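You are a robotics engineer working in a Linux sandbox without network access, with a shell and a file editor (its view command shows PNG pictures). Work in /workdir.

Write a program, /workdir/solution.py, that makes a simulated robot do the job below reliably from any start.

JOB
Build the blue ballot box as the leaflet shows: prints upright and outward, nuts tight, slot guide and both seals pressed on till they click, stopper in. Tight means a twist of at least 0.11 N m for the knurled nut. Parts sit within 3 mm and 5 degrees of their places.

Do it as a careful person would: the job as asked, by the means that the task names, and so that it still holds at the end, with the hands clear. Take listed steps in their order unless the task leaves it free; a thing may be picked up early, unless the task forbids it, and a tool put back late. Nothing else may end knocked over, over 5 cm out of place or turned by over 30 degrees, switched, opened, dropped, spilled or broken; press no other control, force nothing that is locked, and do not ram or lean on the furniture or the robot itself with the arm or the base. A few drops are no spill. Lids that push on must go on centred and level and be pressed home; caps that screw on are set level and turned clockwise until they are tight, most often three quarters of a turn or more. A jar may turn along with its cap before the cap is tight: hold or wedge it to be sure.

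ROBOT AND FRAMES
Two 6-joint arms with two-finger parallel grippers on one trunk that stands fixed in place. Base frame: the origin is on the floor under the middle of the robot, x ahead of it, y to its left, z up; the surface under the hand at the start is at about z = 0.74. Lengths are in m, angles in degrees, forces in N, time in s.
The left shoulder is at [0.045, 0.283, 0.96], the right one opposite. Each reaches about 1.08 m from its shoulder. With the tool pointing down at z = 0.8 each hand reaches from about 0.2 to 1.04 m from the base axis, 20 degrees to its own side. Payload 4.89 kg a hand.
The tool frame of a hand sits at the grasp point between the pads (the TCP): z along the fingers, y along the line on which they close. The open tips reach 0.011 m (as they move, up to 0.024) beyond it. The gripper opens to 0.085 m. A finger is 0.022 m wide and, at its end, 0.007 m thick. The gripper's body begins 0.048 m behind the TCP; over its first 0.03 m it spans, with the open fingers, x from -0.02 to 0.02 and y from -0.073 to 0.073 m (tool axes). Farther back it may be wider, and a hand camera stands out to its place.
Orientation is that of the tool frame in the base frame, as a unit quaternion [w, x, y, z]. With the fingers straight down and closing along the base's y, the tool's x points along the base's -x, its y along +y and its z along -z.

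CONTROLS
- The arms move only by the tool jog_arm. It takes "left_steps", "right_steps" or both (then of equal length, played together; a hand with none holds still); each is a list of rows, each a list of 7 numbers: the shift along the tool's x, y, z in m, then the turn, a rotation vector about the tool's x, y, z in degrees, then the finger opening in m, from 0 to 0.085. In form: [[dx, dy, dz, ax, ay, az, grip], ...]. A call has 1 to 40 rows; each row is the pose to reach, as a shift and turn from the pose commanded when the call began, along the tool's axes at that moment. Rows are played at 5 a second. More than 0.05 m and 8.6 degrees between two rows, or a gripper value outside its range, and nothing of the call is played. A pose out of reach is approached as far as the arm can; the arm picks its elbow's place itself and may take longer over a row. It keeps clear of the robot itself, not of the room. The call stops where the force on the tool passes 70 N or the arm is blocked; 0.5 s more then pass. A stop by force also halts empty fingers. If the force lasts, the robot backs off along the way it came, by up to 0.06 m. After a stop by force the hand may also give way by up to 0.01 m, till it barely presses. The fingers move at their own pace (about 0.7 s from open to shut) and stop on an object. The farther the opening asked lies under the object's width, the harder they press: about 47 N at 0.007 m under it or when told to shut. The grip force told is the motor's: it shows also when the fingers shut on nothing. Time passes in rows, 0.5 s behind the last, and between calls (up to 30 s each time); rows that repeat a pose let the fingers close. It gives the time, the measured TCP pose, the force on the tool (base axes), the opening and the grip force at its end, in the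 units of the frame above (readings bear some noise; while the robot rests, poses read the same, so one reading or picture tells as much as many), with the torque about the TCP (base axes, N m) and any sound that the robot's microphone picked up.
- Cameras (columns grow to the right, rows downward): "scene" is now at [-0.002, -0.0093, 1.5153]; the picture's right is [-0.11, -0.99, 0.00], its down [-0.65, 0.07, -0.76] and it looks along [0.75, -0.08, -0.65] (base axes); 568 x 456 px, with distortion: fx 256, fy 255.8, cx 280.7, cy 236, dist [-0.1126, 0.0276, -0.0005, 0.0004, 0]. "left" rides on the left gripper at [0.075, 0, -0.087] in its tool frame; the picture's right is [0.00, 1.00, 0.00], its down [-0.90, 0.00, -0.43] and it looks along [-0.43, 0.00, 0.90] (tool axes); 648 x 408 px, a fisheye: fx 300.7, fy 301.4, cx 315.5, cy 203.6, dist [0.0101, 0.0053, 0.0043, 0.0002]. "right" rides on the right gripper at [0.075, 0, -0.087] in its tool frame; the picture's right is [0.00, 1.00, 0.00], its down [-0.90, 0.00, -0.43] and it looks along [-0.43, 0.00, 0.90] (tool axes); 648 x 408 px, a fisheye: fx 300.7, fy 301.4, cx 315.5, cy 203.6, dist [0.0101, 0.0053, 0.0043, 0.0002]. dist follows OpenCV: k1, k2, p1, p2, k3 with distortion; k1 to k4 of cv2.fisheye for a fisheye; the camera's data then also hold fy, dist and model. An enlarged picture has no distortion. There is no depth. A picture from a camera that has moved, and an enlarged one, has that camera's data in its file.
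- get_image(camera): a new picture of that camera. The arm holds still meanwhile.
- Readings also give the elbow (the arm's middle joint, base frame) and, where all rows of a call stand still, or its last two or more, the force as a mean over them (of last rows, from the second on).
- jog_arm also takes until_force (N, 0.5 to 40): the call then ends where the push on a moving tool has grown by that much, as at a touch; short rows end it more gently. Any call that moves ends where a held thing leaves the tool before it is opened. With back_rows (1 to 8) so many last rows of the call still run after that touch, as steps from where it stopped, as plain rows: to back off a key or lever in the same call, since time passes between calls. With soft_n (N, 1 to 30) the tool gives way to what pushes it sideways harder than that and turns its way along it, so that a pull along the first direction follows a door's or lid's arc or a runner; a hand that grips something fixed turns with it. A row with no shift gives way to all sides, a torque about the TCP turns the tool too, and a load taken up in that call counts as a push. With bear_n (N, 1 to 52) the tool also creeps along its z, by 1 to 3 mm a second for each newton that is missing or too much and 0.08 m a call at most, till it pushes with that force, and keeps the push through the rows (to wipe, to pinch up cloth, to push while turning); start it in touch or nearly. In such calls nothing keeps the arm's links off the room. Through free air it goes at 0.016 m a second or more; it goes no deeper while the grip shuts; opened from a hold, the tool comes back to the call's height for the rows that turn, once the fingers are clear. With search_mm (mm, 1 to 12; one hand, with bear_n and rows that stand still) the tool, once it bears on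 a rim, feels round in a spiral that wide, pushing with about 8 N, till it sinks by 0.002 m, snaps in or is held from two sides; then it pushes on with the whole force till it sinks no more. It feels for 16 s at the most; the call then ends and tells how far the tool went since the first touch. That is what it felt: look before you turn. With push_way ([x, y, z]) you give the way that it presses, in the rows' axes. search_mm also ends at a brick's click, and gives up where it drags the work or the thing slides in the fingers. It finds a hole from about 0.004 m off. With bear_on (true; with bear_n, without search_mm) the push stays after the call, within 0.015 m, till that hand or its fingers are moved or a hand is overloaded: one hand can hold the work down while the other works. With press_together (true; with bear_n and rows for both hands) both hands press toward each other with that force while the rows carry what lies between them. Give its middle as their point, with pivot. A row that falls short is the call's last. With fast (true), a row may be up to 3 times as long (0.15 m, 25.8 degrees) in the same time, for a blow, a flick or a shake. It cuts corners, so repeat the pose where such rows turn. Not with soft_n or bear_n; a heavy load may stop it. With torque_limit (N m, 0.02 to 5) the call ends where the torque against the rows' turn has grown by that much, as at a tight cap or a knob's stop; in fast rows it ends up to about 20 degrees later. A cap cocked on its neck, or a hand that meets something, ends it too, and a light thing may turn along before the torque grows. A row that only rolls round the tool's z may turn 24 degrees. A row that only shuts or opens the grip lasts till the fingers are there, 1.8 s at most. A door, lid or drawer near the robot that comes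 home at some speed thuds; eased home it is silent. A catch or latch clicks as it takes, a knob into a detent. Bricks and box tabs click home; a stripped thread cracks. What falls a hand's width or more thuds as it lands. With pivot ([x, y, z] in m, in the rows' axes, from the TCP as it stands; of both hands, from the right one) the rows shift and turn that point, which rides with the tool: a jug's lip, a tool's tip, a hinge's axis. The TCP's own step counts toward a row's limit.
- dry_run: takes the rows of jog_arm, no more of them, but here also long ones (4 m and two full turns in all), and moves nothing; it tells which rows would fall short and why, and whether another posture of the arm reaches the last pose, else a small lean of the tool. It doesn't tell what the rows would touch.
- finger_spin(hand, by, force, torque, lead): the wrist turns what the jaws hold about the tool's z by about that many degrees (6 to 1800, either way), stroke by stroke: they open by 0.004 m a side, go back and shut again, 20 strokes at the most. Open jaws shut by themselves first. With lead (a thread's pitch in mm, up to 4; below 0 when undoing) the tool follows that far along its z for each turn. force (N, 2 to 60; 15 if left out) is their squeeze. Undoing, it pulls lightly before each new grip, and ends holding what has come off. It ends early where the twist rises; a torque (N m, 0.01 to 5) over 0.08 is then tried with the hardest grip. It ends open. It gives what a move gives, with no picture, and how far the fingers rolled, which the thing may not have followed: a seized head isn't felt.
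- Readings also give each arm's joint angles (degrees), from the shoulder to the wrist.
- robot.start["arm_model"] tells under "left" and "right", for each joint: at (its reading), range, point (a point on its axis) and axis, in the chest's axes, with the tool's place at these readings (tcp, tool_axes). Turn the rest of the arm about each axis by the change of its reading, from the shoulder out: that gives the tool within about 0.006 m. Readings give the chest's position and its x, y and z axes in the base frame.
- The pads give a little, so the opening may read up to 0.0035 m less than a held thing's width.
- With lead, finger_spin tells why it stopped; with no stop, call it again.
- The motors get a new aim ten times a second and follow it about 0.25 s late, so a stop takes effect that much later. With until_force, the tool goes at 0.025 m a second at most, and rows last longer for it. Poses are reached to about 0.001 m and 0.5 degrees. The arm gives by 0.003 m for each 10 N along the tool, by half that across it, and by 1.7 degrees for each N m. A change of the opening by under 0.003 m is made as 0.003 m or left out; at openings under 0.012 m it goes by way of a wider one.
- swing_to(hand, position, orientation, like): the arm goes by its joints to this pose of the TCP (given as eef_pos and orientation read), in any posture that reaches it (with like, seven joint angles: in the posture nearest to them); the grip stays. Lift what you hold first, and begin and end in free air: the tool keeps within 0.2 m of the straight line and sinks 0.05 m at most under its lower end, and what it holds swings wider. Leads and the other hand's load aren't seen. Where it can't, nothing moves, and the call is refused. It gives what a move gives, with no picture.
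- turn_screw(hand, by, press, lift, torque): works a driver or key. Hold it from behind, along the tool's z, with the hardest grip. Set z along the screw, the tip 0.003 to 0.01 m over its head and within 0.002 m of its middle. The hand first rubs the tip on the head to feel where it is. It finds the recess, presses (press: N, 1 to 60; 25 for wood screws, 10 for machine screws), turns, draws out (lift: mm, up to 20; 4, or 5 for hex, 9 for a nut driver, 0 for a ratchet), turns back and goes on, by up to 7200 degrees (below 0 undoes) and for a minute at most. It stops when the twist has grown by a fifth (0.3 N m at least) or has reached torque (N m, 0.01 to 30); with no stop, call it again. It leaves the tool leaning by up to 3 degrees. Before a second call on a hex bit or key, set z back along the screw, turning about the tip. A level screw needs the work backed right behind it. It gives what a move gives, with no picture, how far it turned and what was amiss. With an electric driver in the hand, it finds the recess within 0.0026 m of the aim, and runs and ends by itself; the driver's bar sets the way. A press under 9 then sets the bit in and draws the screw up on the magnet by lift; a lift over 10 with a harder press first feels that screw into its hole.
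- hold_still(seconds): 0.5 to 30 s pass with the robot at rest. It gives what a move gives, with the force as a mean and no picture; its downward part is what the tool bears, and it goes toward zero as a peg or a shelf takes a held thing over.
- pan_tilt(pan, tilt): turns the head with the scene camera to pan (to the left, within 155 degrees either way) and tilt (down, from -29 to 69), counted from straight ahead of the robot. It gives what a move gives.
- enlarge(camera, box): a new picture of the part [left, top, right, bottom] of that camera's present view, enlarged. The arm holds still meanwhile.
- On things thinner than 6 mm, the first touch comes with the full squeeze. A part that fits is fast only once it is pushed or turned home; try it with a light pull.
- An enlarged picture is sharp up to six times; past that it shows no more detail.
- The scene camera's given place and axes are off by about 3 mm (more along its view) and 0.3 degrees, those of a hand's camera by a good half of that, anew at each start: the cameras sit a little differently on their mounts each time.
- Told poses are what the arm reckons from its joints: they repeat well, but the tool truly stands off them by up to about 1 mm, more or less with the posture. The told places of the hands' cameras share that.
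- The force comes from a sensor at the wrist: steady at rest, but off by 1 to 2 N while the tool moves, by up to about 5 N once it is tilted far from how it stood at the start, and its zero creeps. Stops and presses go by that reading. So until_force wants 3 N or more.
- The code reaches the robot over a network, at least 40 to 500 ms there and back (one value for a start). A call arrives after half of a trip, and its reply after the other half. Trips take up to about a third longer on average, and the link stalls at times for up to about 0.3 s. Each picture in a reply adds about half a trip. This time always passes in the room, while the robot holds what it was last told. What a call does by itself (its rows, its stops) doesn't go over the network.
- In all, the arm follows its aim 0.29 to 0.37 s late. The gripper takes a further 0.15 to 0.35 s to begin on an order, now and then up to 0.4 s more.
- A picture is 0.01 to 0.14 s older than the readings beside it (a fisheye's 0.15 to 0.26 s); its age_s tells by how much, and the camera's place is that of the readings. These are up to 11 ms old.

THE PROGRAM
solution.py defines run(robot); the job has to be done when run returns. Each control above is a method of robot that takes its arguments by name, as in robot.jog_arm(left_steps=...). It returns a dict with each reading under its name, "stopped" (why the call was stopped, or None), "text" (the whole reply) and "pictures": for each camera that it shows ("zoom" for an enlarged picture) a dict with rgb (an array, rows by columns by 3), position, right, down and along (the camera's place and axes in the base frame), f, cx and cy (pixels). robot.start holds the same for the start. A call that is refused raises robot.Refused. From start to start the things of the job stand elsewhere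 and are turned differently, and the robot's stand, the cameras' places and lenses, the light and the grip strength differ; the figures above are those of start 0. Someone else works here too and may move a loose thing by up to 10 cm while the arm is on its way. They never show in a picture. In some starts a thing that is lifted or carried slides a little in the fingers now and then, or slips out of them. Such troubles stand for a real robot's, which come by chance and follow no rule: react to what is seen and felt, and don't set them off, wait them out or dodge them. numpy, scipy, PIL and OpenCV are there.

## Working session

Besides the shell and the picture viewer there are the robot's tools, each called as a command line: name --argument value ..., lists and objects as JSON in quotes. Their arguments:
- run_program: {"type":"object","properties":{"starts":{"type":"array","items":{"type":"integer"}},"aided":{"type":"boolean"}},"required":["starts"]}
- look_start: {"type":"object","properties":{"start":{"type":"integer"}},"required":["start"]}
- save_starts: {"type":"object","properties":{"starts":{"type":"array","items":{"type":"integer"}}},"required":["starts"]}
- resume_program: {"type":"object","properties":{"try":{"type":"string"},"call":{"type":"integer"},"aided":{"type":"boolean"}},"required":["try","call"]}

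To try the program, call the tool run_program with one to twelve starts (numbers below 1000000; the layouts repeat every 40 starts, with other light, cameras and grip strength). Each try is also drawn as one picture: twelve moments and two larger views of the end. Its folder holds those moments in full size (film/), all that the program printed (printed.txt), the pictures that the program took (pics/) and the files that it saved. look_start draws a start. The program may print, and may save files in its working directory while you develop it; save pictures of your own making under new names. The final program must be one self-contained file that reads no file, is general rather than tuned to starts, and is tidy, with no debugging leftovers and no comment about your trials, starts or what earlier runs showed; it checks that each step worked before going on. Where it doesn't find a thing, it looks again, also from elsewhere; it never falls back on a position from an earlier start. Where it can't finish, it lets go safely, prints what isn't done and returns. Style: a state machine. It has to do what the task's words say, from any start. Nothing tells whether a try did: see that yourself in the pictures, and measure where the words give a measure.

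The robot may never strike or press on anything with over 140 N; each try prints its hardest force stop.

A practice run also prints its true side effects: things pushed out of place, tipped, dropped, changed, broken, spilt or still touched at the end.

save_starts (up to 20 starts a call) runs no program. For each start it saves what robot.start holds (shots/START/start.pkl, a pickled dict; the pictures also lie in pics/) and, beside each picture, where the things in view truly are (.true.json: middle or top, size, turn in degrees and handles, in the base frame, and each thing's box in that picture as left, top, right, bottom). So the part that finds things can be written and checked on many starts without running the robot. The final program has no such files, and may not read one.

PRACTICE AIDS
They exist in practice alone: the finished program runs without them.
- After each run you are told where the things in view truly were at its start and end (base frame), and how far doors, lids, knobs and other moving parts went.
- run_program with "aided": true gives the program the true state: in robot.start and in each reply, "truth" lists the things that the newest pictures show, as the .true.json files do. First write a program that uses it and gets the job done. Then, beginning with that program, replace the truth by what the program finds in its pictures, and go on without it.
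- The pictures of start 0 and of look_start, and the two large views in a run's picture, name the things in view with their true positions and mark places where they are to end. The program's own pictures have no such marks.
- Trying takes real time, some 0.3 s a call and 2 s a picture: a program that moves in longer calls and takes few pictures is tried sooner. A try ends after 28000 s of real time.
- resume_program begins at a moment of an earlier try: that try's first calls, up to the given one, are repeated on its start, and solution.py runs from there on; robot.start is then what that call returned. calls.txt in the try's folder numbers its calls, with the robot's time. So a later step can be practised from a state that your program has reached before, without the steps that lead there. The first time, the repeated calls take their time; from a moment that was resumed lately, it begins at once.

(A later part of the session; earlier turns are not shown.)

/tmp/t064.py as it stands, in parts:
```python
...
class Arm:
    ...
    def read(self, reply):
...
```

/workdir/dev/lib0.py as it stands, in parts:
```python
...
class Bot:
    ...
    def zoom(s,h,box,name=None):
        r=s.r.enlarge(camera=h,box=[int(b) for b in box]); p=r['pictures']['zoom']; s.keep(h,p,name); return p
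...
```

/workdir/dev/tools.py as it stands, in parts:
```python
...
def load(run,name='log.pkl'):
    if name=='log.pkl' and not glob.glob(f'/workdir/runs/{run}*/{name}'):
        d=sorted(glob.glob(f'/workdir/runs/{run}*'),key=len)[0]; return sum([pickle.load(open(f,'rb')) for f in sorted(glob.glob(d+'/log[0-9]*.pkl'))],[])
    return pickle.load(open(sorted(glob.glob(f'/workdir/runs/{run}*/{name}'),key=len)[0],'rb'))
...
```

View /tmp/m.png

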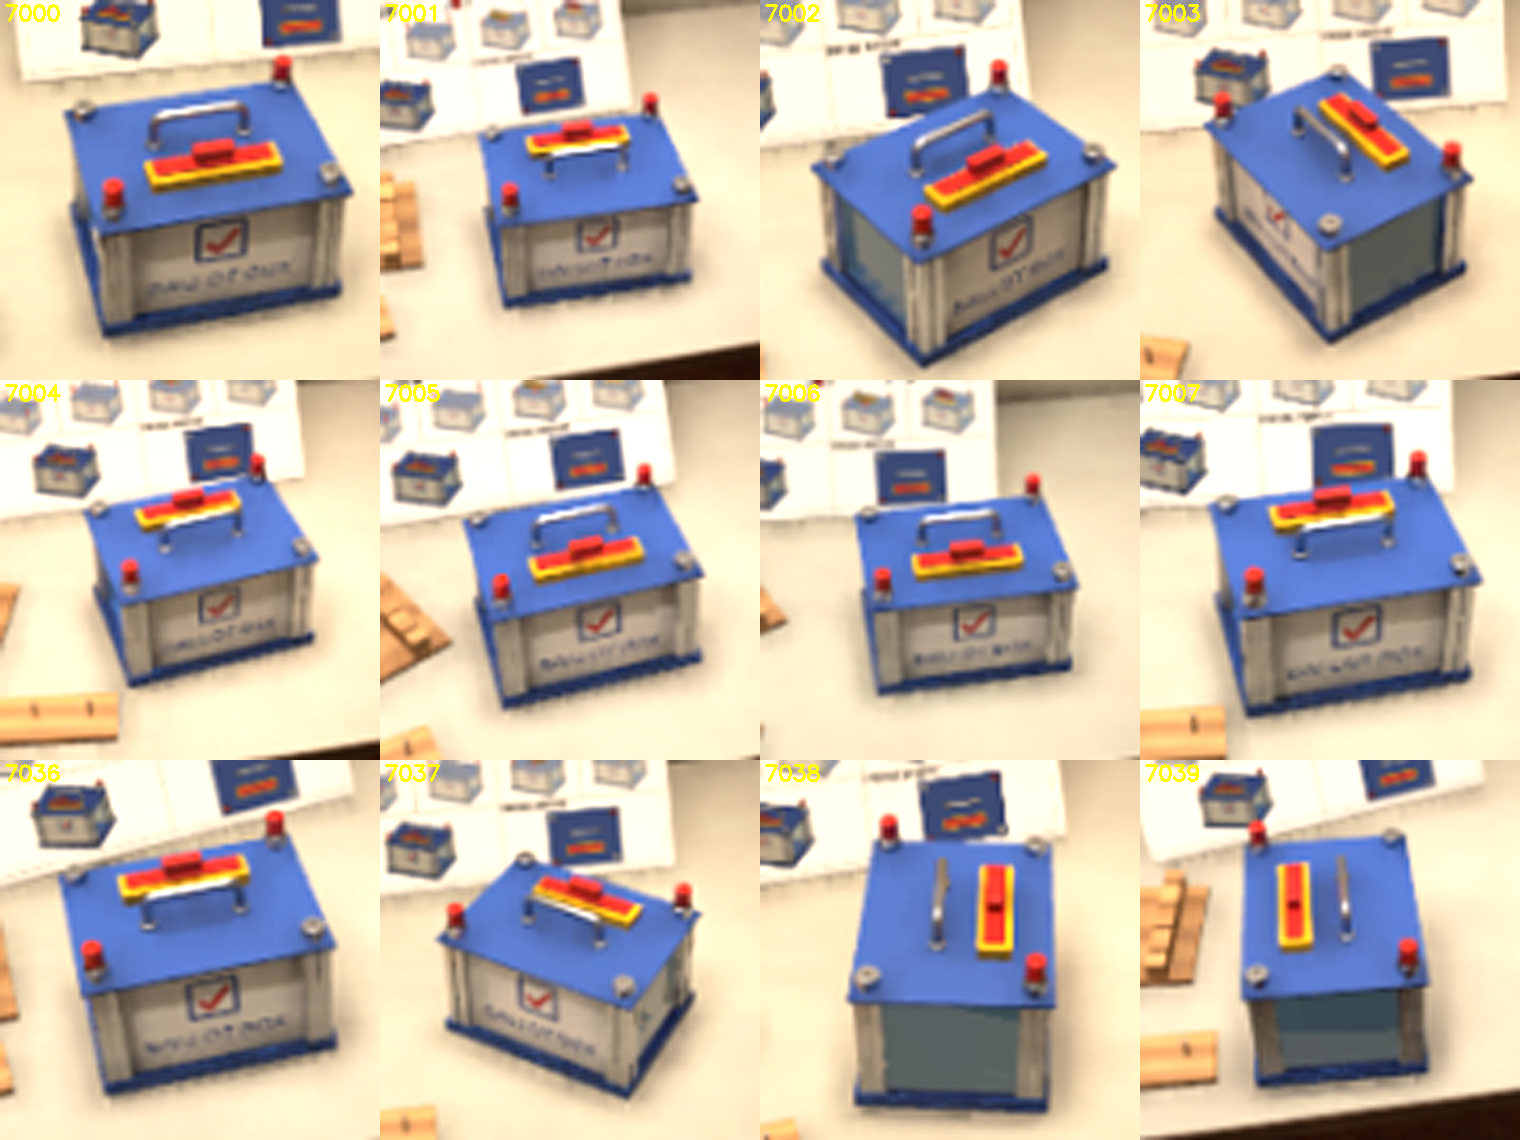

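```bash
cd /workdir && ls runs | grep '^065' && ls runs/065_*7038* && cat runs/065_*7038*/printed.txt && ls runs/065_*7038*/pics | tail -30 && ls runs/065_*7038*/film; echo ----; grep -n -i -E "truth|debug|open\(|imwrite|pickle|\.save|start [0-9]|trial|earlier run|TODO|XXX|import " solution.py
```

```text
065_start7000
065_start7001
065_start7002
065_start7003
065_start7004
065_start7005
065_start7006
065_start7007
065_start7036
065_start7037
065_start7038
065_start7039
calls.txt
film
film.png
pics
printed.txt
solution.py
The ballot box is built.
576_zoom.json
576_zoom.png
588_zoom.json
588_zoom.png
594_zoom.json
594_zoom.png
600_zoom.json
600_zoom.png
602_zoom.json
602_zoom.png
604_zoom.json
604_zoom.png
607_zoom.json
607_zoom.png
614_zoom.json
614_zoom.png
615_zoom.json
615_zoom.png
632_zoom.json
632_zoom.png
642_zoom.json
642_zoom.png
643_zoom.json
643_zoom.png
644_zoom.json
644_zoom.png
646_zoom.json
646_zoom.png
647_zoom.json
647_zoom.png
00_0s.png
01_70s.png
02_123s.png
03_159s.png
04_233s.png
05_323s.png
06_452s.png
07_627s.png
08_869s.png
09_1022s.png
10_1197s.png
11_1397s.png
----
7:import collections
8:import copy
9:import enum
10:import functools
11:import itertools
13:import cv2
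14:import numpy as np
15:from scipy.spatial import ConvexHull
16:from scipy.spatial.transform import Rotation
```

```bash
cd /workdir && sed -n 1,60p solution.py && echo ... && tail -130 solution.py && python3 -m pyflakes solution.py 2>&1 | head
```

```text
"""Builds the blue ballot box with two arms and their hand cameras.

The right hand fits every part. The left hand fetches the panels and passes them over.
Parts are found by colour or shape, then measured by fitting their edges in enlarged pictures.
Poses are 4 x 4 matrices in the base frame; lengths are in m, angles in degrees.
"""
import collections
import copy
import enum
import functools
import itertools

import cv2
import numpy as np
from scipy.spatial import ConvexHull
from scipy.spatial.transform import Rotation

# ---------------------------------------------------------------- poses

MM = 0.001
TABLE = 0.74
UP = np.array([0.0, 0.0, 1.0])


def at(x=0.0, y=0.0, z=0.0):
    T = np.eye(4)
    T[:3, 3] = x, y, z
    return T


def turned(rotvec):
    T = np.eye(4)
    T[:3, :3] = cv2.Rodrigues(np.radians(np.asarray(rotvec, float)))[0]
    return T


def rx(angle):
    return turned([angle, 0, 0])


def ry(angle):
    return turned([0, angle, 0])


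def rz(angle):
    return turned([0, 0, angle])


def inv(T):
    out = np.eye(4)
    out[:3, :3] = T[:3, :3].T
    out[:3, 3] = -T[:3, :3].T @ T[:3, 3]
    return out


def apply(T, points):
    return np.asarray(points, float) @ T[:3, :3].T + T[:3, 3]


def norm(v):
...


class Job:
    """The state machine: each state does one piece of work and gives the next state."""

    def __init__(self, robot):
        self.robot = robot
        self.builder = Builder(robot)
        self.bench = self.builder.bench
        self.seats = box_seats()
        self.state = self.interrupted = State.SURVEY
        self.trouble, self.setbacks = None, 0

    def run(self):
        for count in itertools.count():
            if self.state is State.END:
                break
            self.state = self.step() if count < MOST_STEPS else self.give_up()

    def step(self):
        """Does the present state's work; whatever goes wrong in it leads to RECOVER, and in the end to GIVE_UP."""
        handlers = {State.SURVEY: self.survey, State.MAKE_ROOM: self.make_room, State.RACK: self.draw_rack,
                    State.CHECK: self.check, State.RECOVER: self.recover, State.GIVE_UP: self.give_up}
        try:
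            return handlers.get(self.state, self.fit_next)()
        except Exception as trouble:
            print(f"{self.state.name}: {trouble}")
            if self.state is not State.RECOVER:
                self.interrupted = self.state
            self.trouble, self.setbacks = trouble, self.setbacks + 1
            return State.GIVE_UP if self.setbacks >= PATIENCE or isinstance(trouble, Hopeless) else State.RECOVER

    def survey(self):
        """Finds the things on the table, and takes a closer look at those that don't stand upright."""
        self.builder.search(COUNTS)
        self.builder.left.table = self.builder.right.table = TABLE_TOP.boxes(at(self.bench.edge, 0, TABLE))
        for thing in small_parts(self.bench):
            if lean_of(thing.pose) > ASKEW:
                self.builder.look_again(thing)
        return State.MAKE_ROOM

    def make_room(self):
        """Clears small parts away and slides the base to where the right hand reaches all of it."""
        arm, base = self.builder.right, self.bench.one("base")
        goal = base_place(self.bench, arm, self.seats)
        avoid = np.vstack([swept(BASE, base.pose, goal), FINISHED.boxes(goal)])
        if arm.load:
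            self.builder.put_away(arm, avoid)
        elif thing := in_the_way(self.bench, arm, goal):
            self.builder.put_aside(thing, avoid)
        elif goal is not base.pose:
            self.builder.slide(arm, base, goal)
        else:
            self.setbacks = 0
            return State.POSTS
        return State.MAKE_ROOM

    def draw_rack(self):
        """Draws the rack a little nearer, by an empty slot, where its other panels are out of reach."""
        left, rack = self.builder.left, self.bench.one("rack")
        if any(panel.fitted for panel in self.bench.all("window")) and not left.load and not self.builder.right.load:
            goal = rack_place(self.bench, left)
            if goal is not rack.pose:
                self.builder.slide(left, rack, goal)
        return State.PANELS

    def fit_next(self):
        kinds, following = FITTING[self.state]
        seat = next((seat for seat in self.seats if seat.kind in kinds and not seat.done), None)
        if not seat:
            return following
        if not seat.part:
            self.builder.right.heard.clear()
            self.builder.fit(seat)
        if seat.kind == "nut":
            self.builder.screw_down(seat)
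        elif seat.kind in ("seal", "guide", "stopper"):
            self.builder.press_home(seat)
        seat.done, self.setbacks = True, 0
        return State.RACK if self.state is State.PANELS else self.state

    def check(self):
        """Takes a last look at the finished box, and takes the hands away."""
        arm = self.builder.right
        self.builder.look_over(self.bench.one("top"))
        for seat in self.seats:
            if seat.kind in ("seal", "stopper"):
                self.builder.confirm(arm, seat.part)
        self.builder.park(arm)
        self.builder.park(self.builder.left)
        print("The ballot box is built.")
        return State.END

    def recover(self):
        """Draws the hands back, sets down what is better taken anew, and finds again what was missed."""
        missed = getattr(self.trouble, "missed", None)
        right, left = self.builder.right, self.builder.left
        for arm in sorted((left, right), key=lambda arm: bool(arm.load)):
            self.builder.draw_back(arm)
            if arm is left and not left.load:
                self.builder.park(left)
        for arm in (right, left):
            if (load := arm.load) and (load.kind not in PANELS or load is missed and self.setbacks > 2):
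                if arm is left or load is missed or load.kind == "top" or self.setbacks > 2 or lean_of(load.pose) > 45:
                    self.builder.put_away(arm, FINISHED.boxes(self.bench.one("base").pose), blind=load is missed)
        if self.setbacks % 2 == 0 and not right.load and not left.load:
            for base in self.bench.all("base"):
                self.builder.follow(base)
        if missed in self.bench.things and missed not in (right.load, left.load):
            self.builder.find_again(missed)
        for seat in self.seats:
            if seat.part and seat.part not in self.bench.things:
                seat.part, seat.done = None, False
        return {State.CHECK: State.POSTS, State.PANELS: State.RACK}.get(self.interrupted, self.interrupted)

    def give_up(self):
        """Sets down what the hands hold, takes them away and tells what is left to do."""
        for arm in (self.builder.right, self.builder.left):
            for action in (self.builder.draw_back, self.builder.put_away, self.builder.park):
                try:
                    action(arm)
                except Exception as trouble:
                    print(trouble)
        left = collections.Counter(seat.kind for seat in self.seats if not seat.done)
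        print("Not done:", ", ".join(f"{count} x {kind}" for kind, count in left.items()) or "the last check")
        return State.END


def run(robot):
    Job(robot).run()
python3.13: No module named pyflakes
```

View /workdir/runs/065_start7038/film.png

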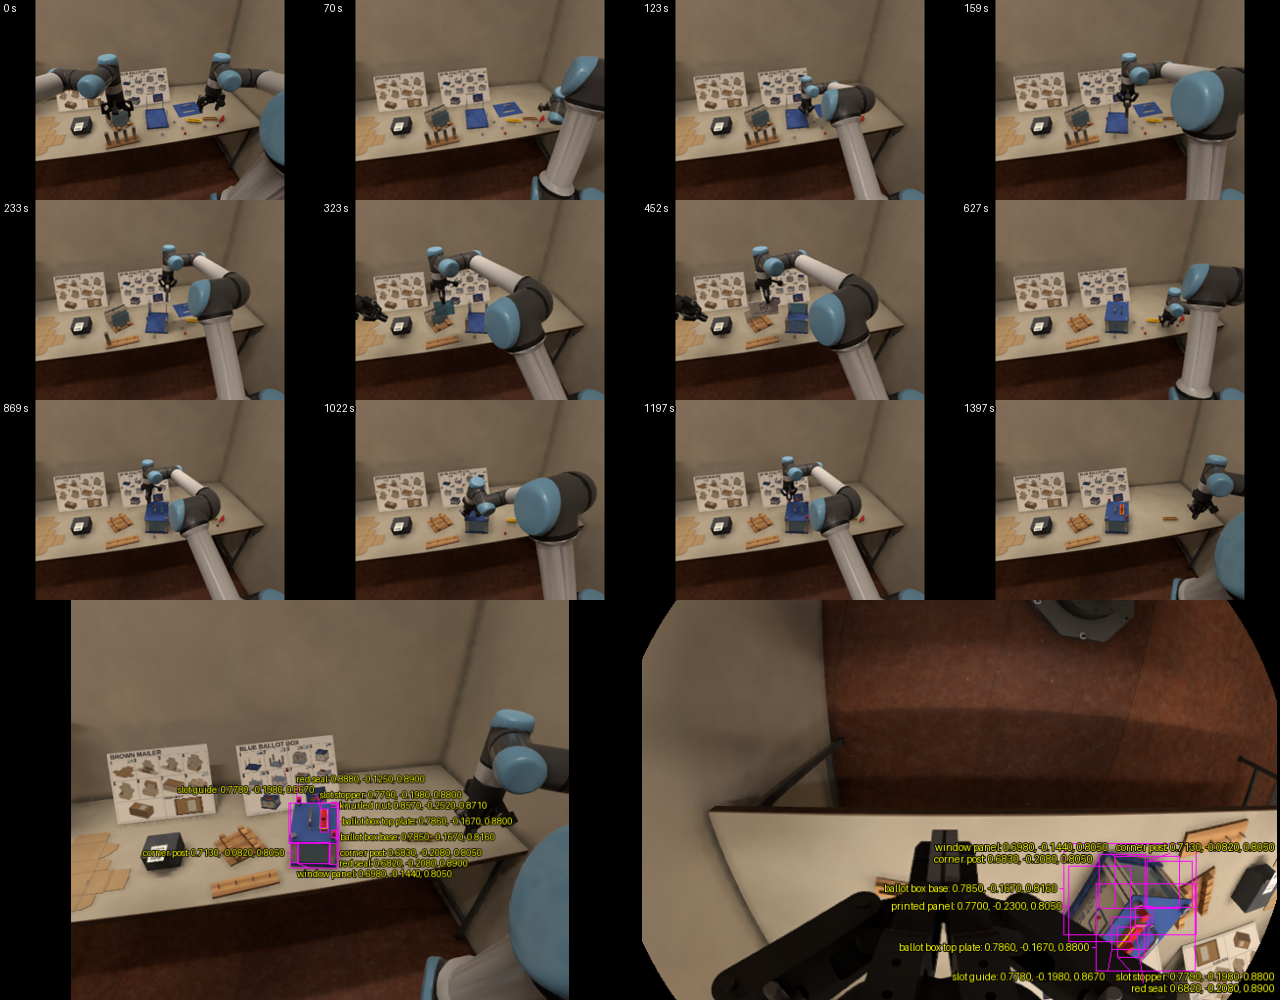

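```bash
cd /workdir && ls runs/065_start7038/pics/*.png | wc -l && ls runs/065_start7038/pics | grep -v zoom | head -60 && cat runs/065_start7038/pics/647_zoom.json
```

```text
150
000_left.json
000_left.png
000_right.json
000_right.png
000_scene.json
000_scene.png
{"position": [0.7604, -0.1721, 1.1135], "right": [-0.3463, 0.9382, -0.001], "down": [0.713, 0.2639, 0.6497], "along": [0.6097, 0.2243, -0.7602], "f": 1179.2, "cx": 518.8, "cy": 979.7, "age_s": 0.246}
```

```bash
cd /workdir && export OMP_NUM_THREADS=1 && python3 - <<'E'
import cv2,numpy as np,glob
ims=[]
for s in (7038,7039):
    im=cv2.imread(f'runs/065_start{s}/film.png')
    o=cv2.resize(im[800:1000,1000:1280],None,fx=2.8,fy=2.8,interpolation=cv2.INTER_CUBIC)
    ims.append(np.clip(o*1.6,0,255).astype(np.uint8))
cv2.imwrite('/tmp/m.png',np.hstack(ims))
for s in (7038,7039):
    fs=sorted(glob.glob(f'runs/065_start{s}/pics/*zoom.png'))
    t=[]
    for f in fs[40:112]:
        im=cv2.imread(f); o=cv2.resize(im,(170,150)); o=np.clip(o*1.4,0,255).astype(np.uint8)
        cv2.putText(o,f.split('/')[-1][:3],(2,14),0,0.5,(0,255,255),1); t.append(o)
    while len(t)%9: t.append(t[0]*0)
    cv2.imwrite(f'/tmp/z{s}.png',np.vstack([np.hstack(t[i:i+9]) for i in range(0,len(t),9)]))
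E
```

```text
(no output)
```

View /tmp/m.png

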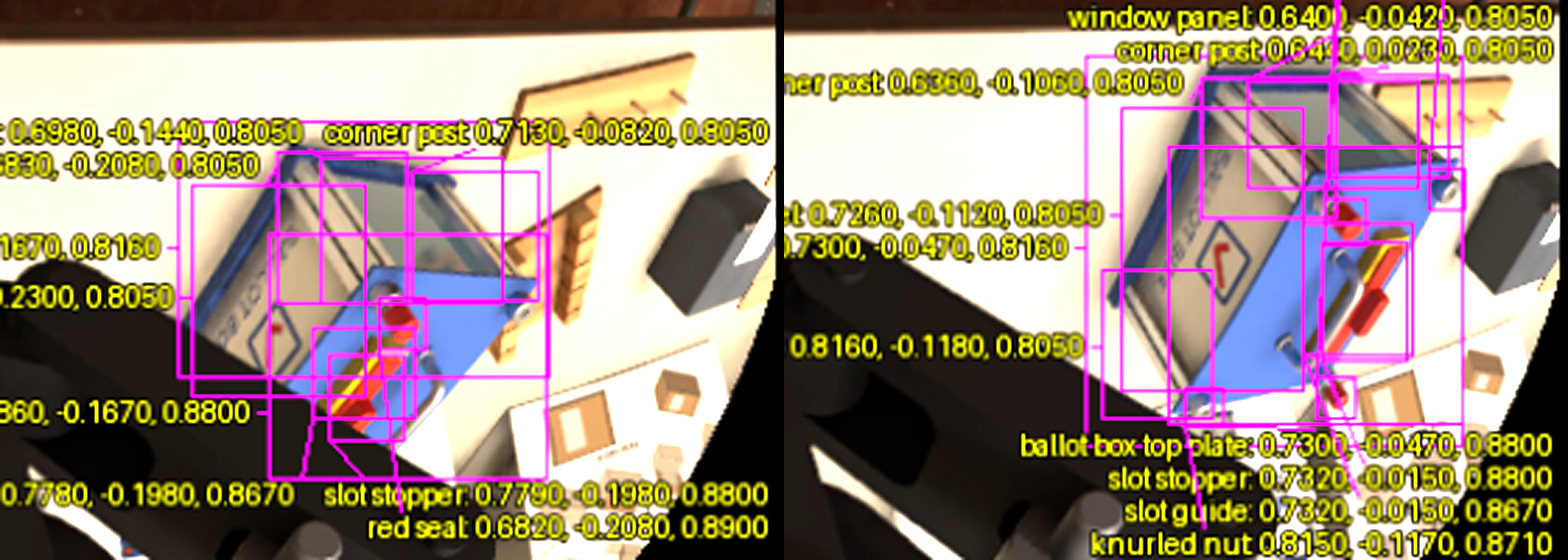

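View /tmp/z7038.png

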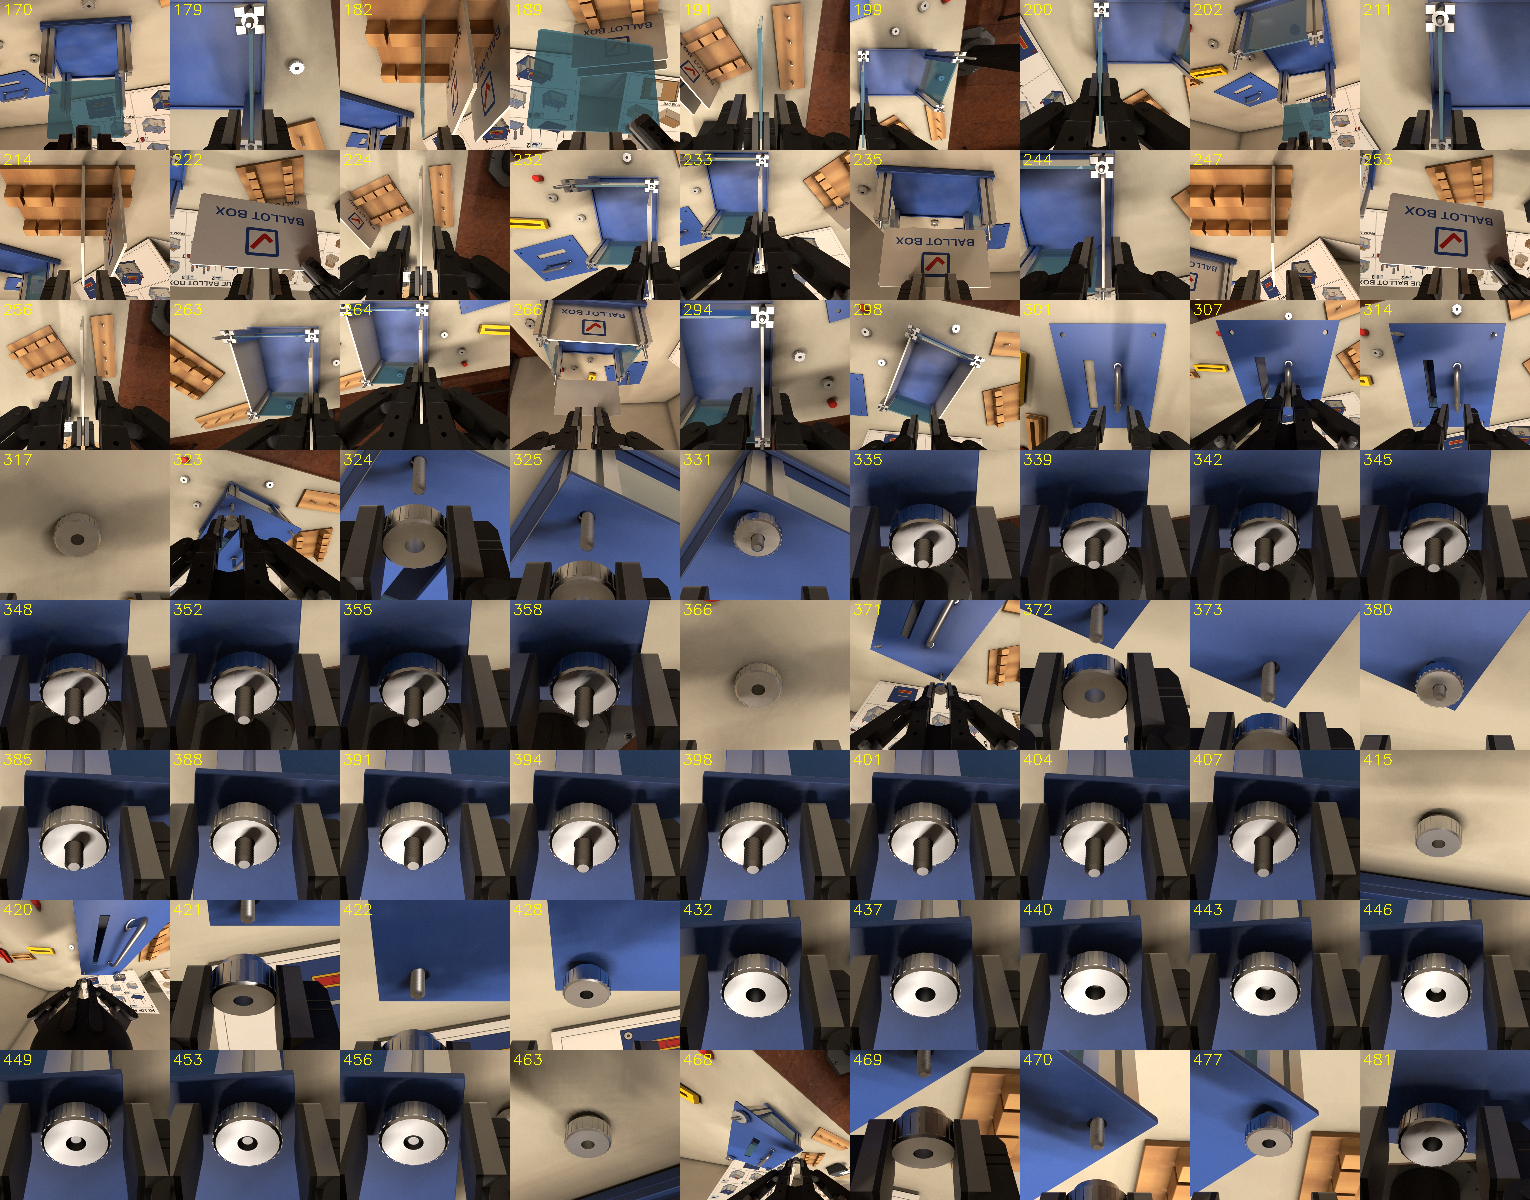

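```bash
cd /workdir && export OMP_NUM_THREADS=1 && python3 - <<'E'
import cv2,numpy as np,glob,json
rows=[]
for d in sorted(glob.glob('runs/065_*')):
    fs=sorted(glob.glob(d+'/pics/*zoom.png'))
    # last picture in which the red tick of a print is seen before the top goes on: find the first top picture instead
    calls=open(d+'/calls.txt').read().splitlines()
    first=next(int(l.split()[0].strip(':.')) for l in calls if 'finger_spin' in l or 'torque_limit' in l)
    before=[f for f in fs if int(f.split('/')[-1][:3])<first]
    def blue(f):
        im=cv2.imread(f).astype(int); return ((im[...,0]>im[...,2]*1.5+10)).mean()
    F=[json.load(open(f[:-3]+'json'))['f'] for f in before]
    # the first nut picture: nearly no blue, strongly enlarged
    k=max(i for i in range(len(before)) if blue(before[i])>0.2 and F[i]<1500 and F[i-1]<1500 and F[i-2]<1500 and blue(before[i-1])>0.2 and blue(before[i-2])>0.2)
    t=[]
    for f in (before[k-8],before[k-7],before[k-5],before[k-3]):
        o=np.clip(cv2.resize(cv2.imread(f),(195,180))*1.4,0,255).astype(np.uint8)
        cv2.putText(o,d[-4:]+' '+f.split('/')[-1][:3],(2,14),0,0.5,(0,255,255),1); t.append(o)
    rows.append(np.hstack(t))
cv2.imwrite('/tmp/m.png',np.vstack([np.hstack(rows[i:i+2]) for i in range(0,12,2)]))
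E
```

```text
Traceback (most recent call last):
  File "<stdin>", line 13, in <module>
ValueError: max() iterable argument is empty
```

View /tmp/m.png

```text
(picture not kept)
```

```bash
cd /workdir && export OMP_NUM_THREADS=1 && sed -n 260,268p runs/065_start7038/calls.txt | cut -c1-160 && python3 - <<'E'
import cv2,numpy as np,glob,json
rows=[]
for d in sorted(glob.glob('runs/065_*')):
    fs=sorted(glob.glob(d+'/pics/*zoom.png'))
    J=[json.load(open(f[:-3]+'json')) for f in fs]
    print(d[-4:],' '.join(f"{f.split('/')[-1][:3]}:{j['f']:.0f}" for f,j in list(zip(fs,J))[48:74]))
E
```

```text
260 581.6 s enlarge
261 586.1 s jog_arm
262 589.8 s jog_arm
263 589.9 s enlarge
264 594.6 s jog_arm
265 596.3 s jog_arm
266 598.2 s jog_arm
267 603.1 s jog_arm
268 603.1 s enlarge
7000 232:565 241:497 242:454 244:587 252:661 255:770 261:631 264:565 271:489 272:456 274:799 285:659 288:491 292:464 298:311 305:460 308:1752 313:215 314:1723 315:1764 325:1756 329:1727 333:1723 337:1723 340:1723 343:1723
7001 215:562 224:490 225:456 227:591 236:658 239:760 246:629 248:564 256:496 257:456 259:774 267:659 270:483 273:439 280:289 287:434 290:1754 296:216 297:1723 298:1764 304:1756 308:1727 313:1723 316:1723 319:1723 323:1723
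7002 208:484 217:829 220:765 227:639 229:558 239:489 240:458 242:577 251:656 254:770 261:629 263:565 271:490 272:456 274:684 282:656 285:470 288:386 294:269 300:394 303:1748 309:407 310:1735 311:1743 318:1752 322:1723
7003 219:461 221:450 229:664 232:765 240:625 242:563 249:491 250:456 253:751 262:658 267:490 270:472 276:314 284:468 287:1754 294:151 295:1723 296:1764 302:1756 306:1723 311:1723 314:1723 317:1723 321:1723 324:1723 327:1723
7004 227:475 237:834 240:770 246:625 249:568 257:500 258:456 260:592 268:664 272:766 279:632 281:568 288:501 289:458 292:789 299:662 303:491 306:437 311:331 318:427 321:1756 326:224 327:1718 328:1762 336:1758 340:1727
7005 194:407 195:551 197:494 209:405 210:552 213:489 215:576 217:493 219:600 221:493 229:863 232:762 239:629 241:556 249:484 250:456 253:588 260:644 264:761 270:626 273:564 281:500 282:456 284:769 296:657 300:486
7006 224:562 232:488 233:456 236:590 244:644 248:765 254:624 256:559 264:488 265:456 267:827 275:655 278:489 281:472 287:312 293:468 296:1756 302:151 303:1718 304:1762 311:1758 315:1723 320:1723 323:1723 326:1723 330:1718
7007 232:769 238:632 241:561 249:487 250:458 252:589 260:659 264:766 271:626 273:559 280:487 281:456 284:801 292:655 296:496 299:475 305:313 313:472 316:1743 322:151 323:1739 324:1731 332:1748 336:1718 339:1718 343:1718
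7036 221:630 224:562 232:487 233:458 236:598 243:655 246:767 254:626 256:562 264:495 265:458 267:826 275:660 279:490 282:468 289:313 299:467 302:1752 308:151 309:1723 310:1764 316:1752 320:1723 325:1723 328:1718 331:1718
7037 225:765 232:628 234:565 244:494 245:456 247:601 255:661 259:770 268:629 270:565 277:493 278:454 281:750 290:664 295:440 298:472 304:313 311:462 314:1756 319:151 320:1723 321:1762 330:1756 334:1727 337:1723 341:1723
7038 211:829 214:766 222:632 224:562 232:490 233:458 235:751 244:650 247:766 253:630 256:562 263:490 264:454 266:452 294:655 298:483 301:469 307:313 314:463 317:1752 323:420 324:1723 325:1764 331:1756 335:1723 339:1723
7039 217:759 225:638 227:562 235:491 236:458 238:452 246:658 249:766 256:629 259:562 266:495 267:457 269:756 281:660 284:489 288:464 293:310 299:464 303:1756 308:323 309:1718 310:1760 317:1760 322:1723 326:1723 329:1723
```

```bash
cd /workdir && export OMP_NUM_THREADS=1 && python3 - <<'E'
import cv2,numpy as np,glob,json
rows=[]
for d in sorted(glob.glob('runs/065_*')):
    fs=sorted(glob.glob(d+'/pics/*zoom.png'))
    F=[json.load(open(f[:-3]+'json'))['f'] for f in fs]
    k=next(i for i in range(48,len(F)) if F[i]>1700)
    t=[]
    for f in (fs[k-13],fs[k-8],fs[k-6],fs[k-4]):
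        o=np.clip(cv2.resize(cv2.imread(f),(195,180),interpolation=cv2.INTER_AREA)*1.4,0,255).astype(np.uint8)
        cv2.putText(o,d[-4:]+' '+f.split('/')[-1][:3],(2,14),0,0.5,(0,255,255),1); t.append(o)
    rows.append(np.hstack(t))
cv2.imwrite('/tmp/n.png',np.vstack([np.hstack(rows[i:i+2]) for i in range(0,12,2)]))
E
```

```text
(no output)
```

View /tmp/n.png

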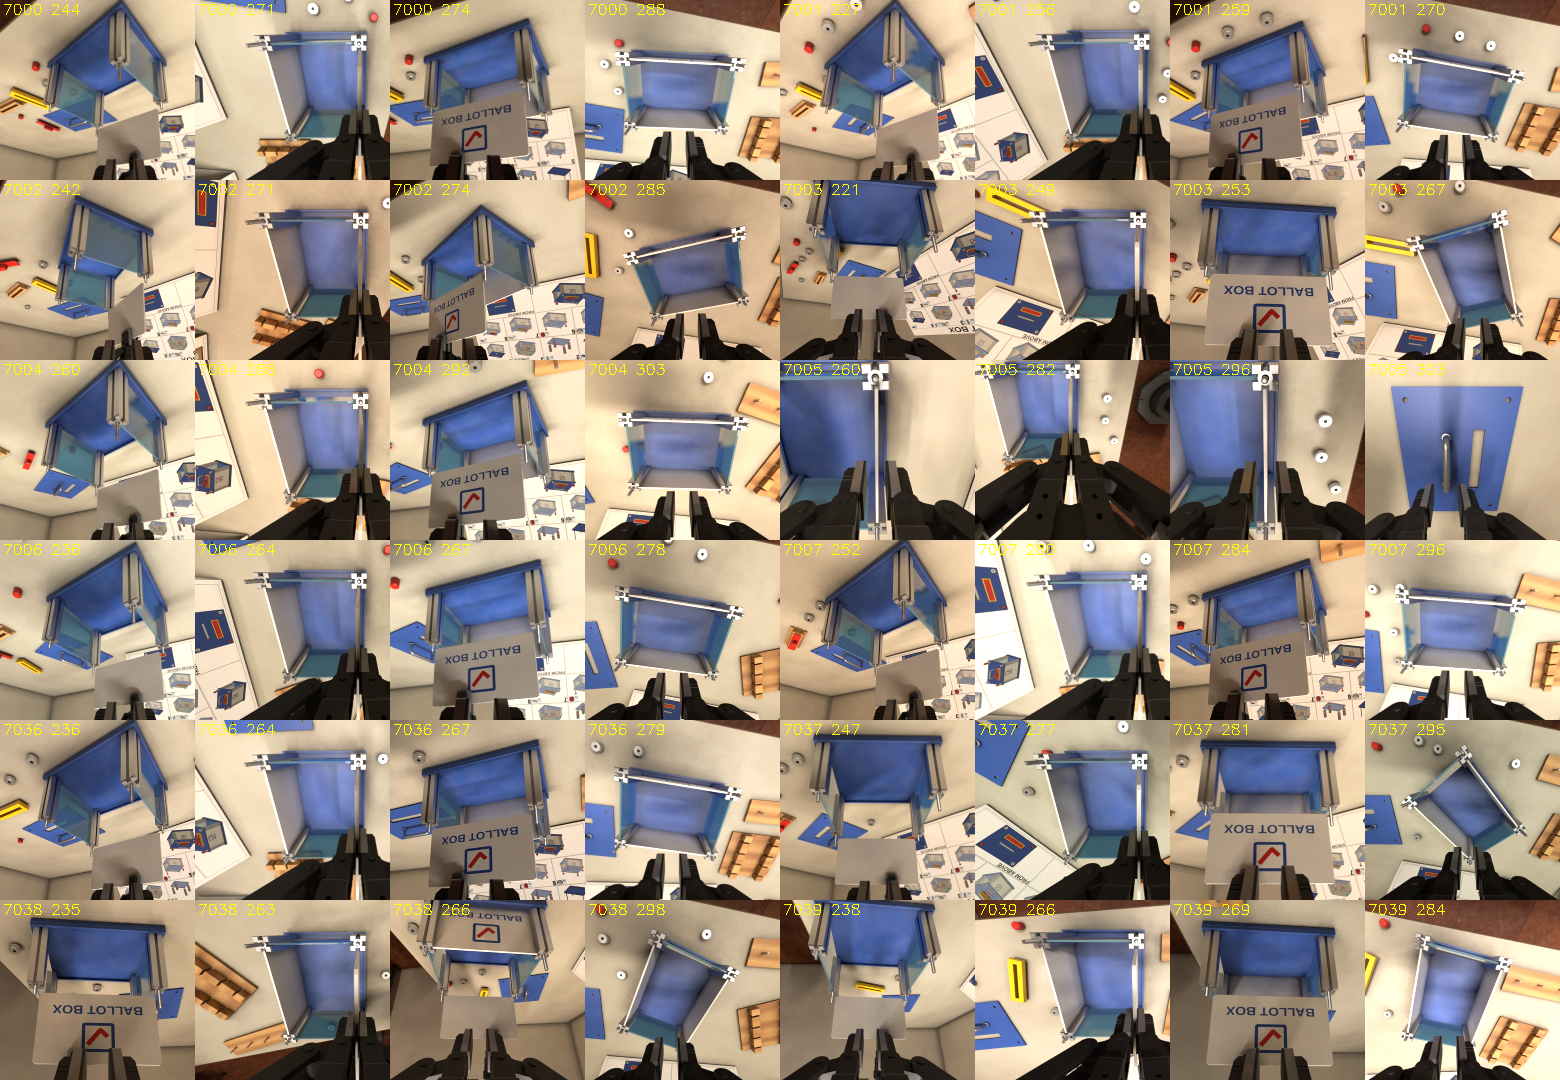

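```bash
cd /workdir && export OMP_NUM_THREADS=1 && python3 - <<'E'
import cv2,numpy as np
t=[np.clip(cv2.resize(cv2.imread(f'runs/065_start7005/pics/{n}_zoom.png'),(340,320),interpolation=cv2.INTER_AREA)*1.4,0,255).astype(np.uint8) for n in (239,281,284,300)]
cv2.imwrite('/tmp/o.png',np.hstack(t))
E
for d in runs/065_*; do cmp -s $d/solution.py solution.py && echo "$d same: $(tr '\n' '|' < $d/printed.txt)"; done; grep -n -E "^TIGHT|0\.16" solution.py | head -5
```

```text
runs/065_start7000 same: NUTS: the nut has left the fingers|The ballot box is built.|
runs/065_start7001 same: The ballot box is built.|
runs/065_start7002 same: POSTS: the post has left the fingers|The ballot box is built.|
runs/065_start7003 same: NUTS: the fingers missed the nut|The ballot box is built.|
runs/065_start7004 same: NUTS: the fingers missed the nut|The ballot box is built.|
runs/065_start7005 same: PANELS: the window sticks on its way down|The ballot box is built.|
runs/065_start7006 same: The ballot box is built.|
runs/065_start7007 same: The ballot box is built.|
runs/065_start7036 same: The ballot box is built.|
runs/065_start7037 same: The ballot box is built.|
runs/065_start7038 same: The ballot box is built.|
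runs/065_start7039 same: NUTS: the fingers missed the nut|The ballot box is built.|
1975:NUT_PITCH, STROKE, TIGHT = 0.8 * MM, 320, 0.16
```

View /tmp/o.png

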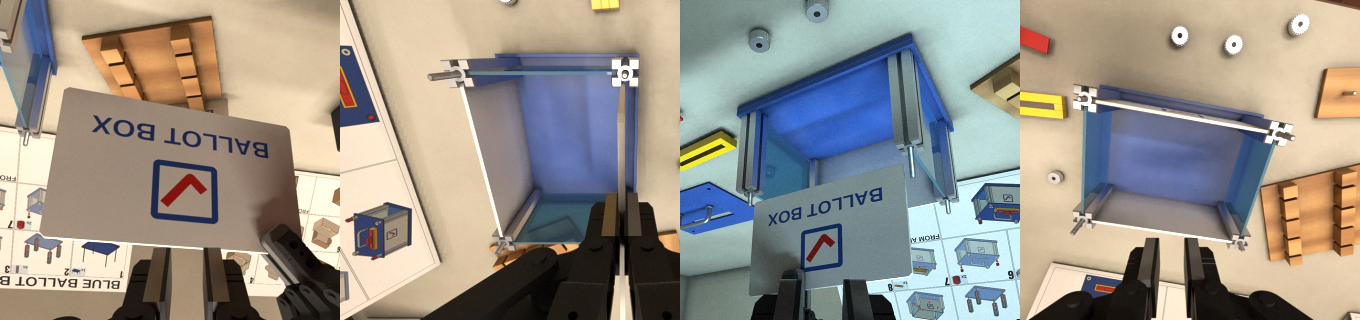

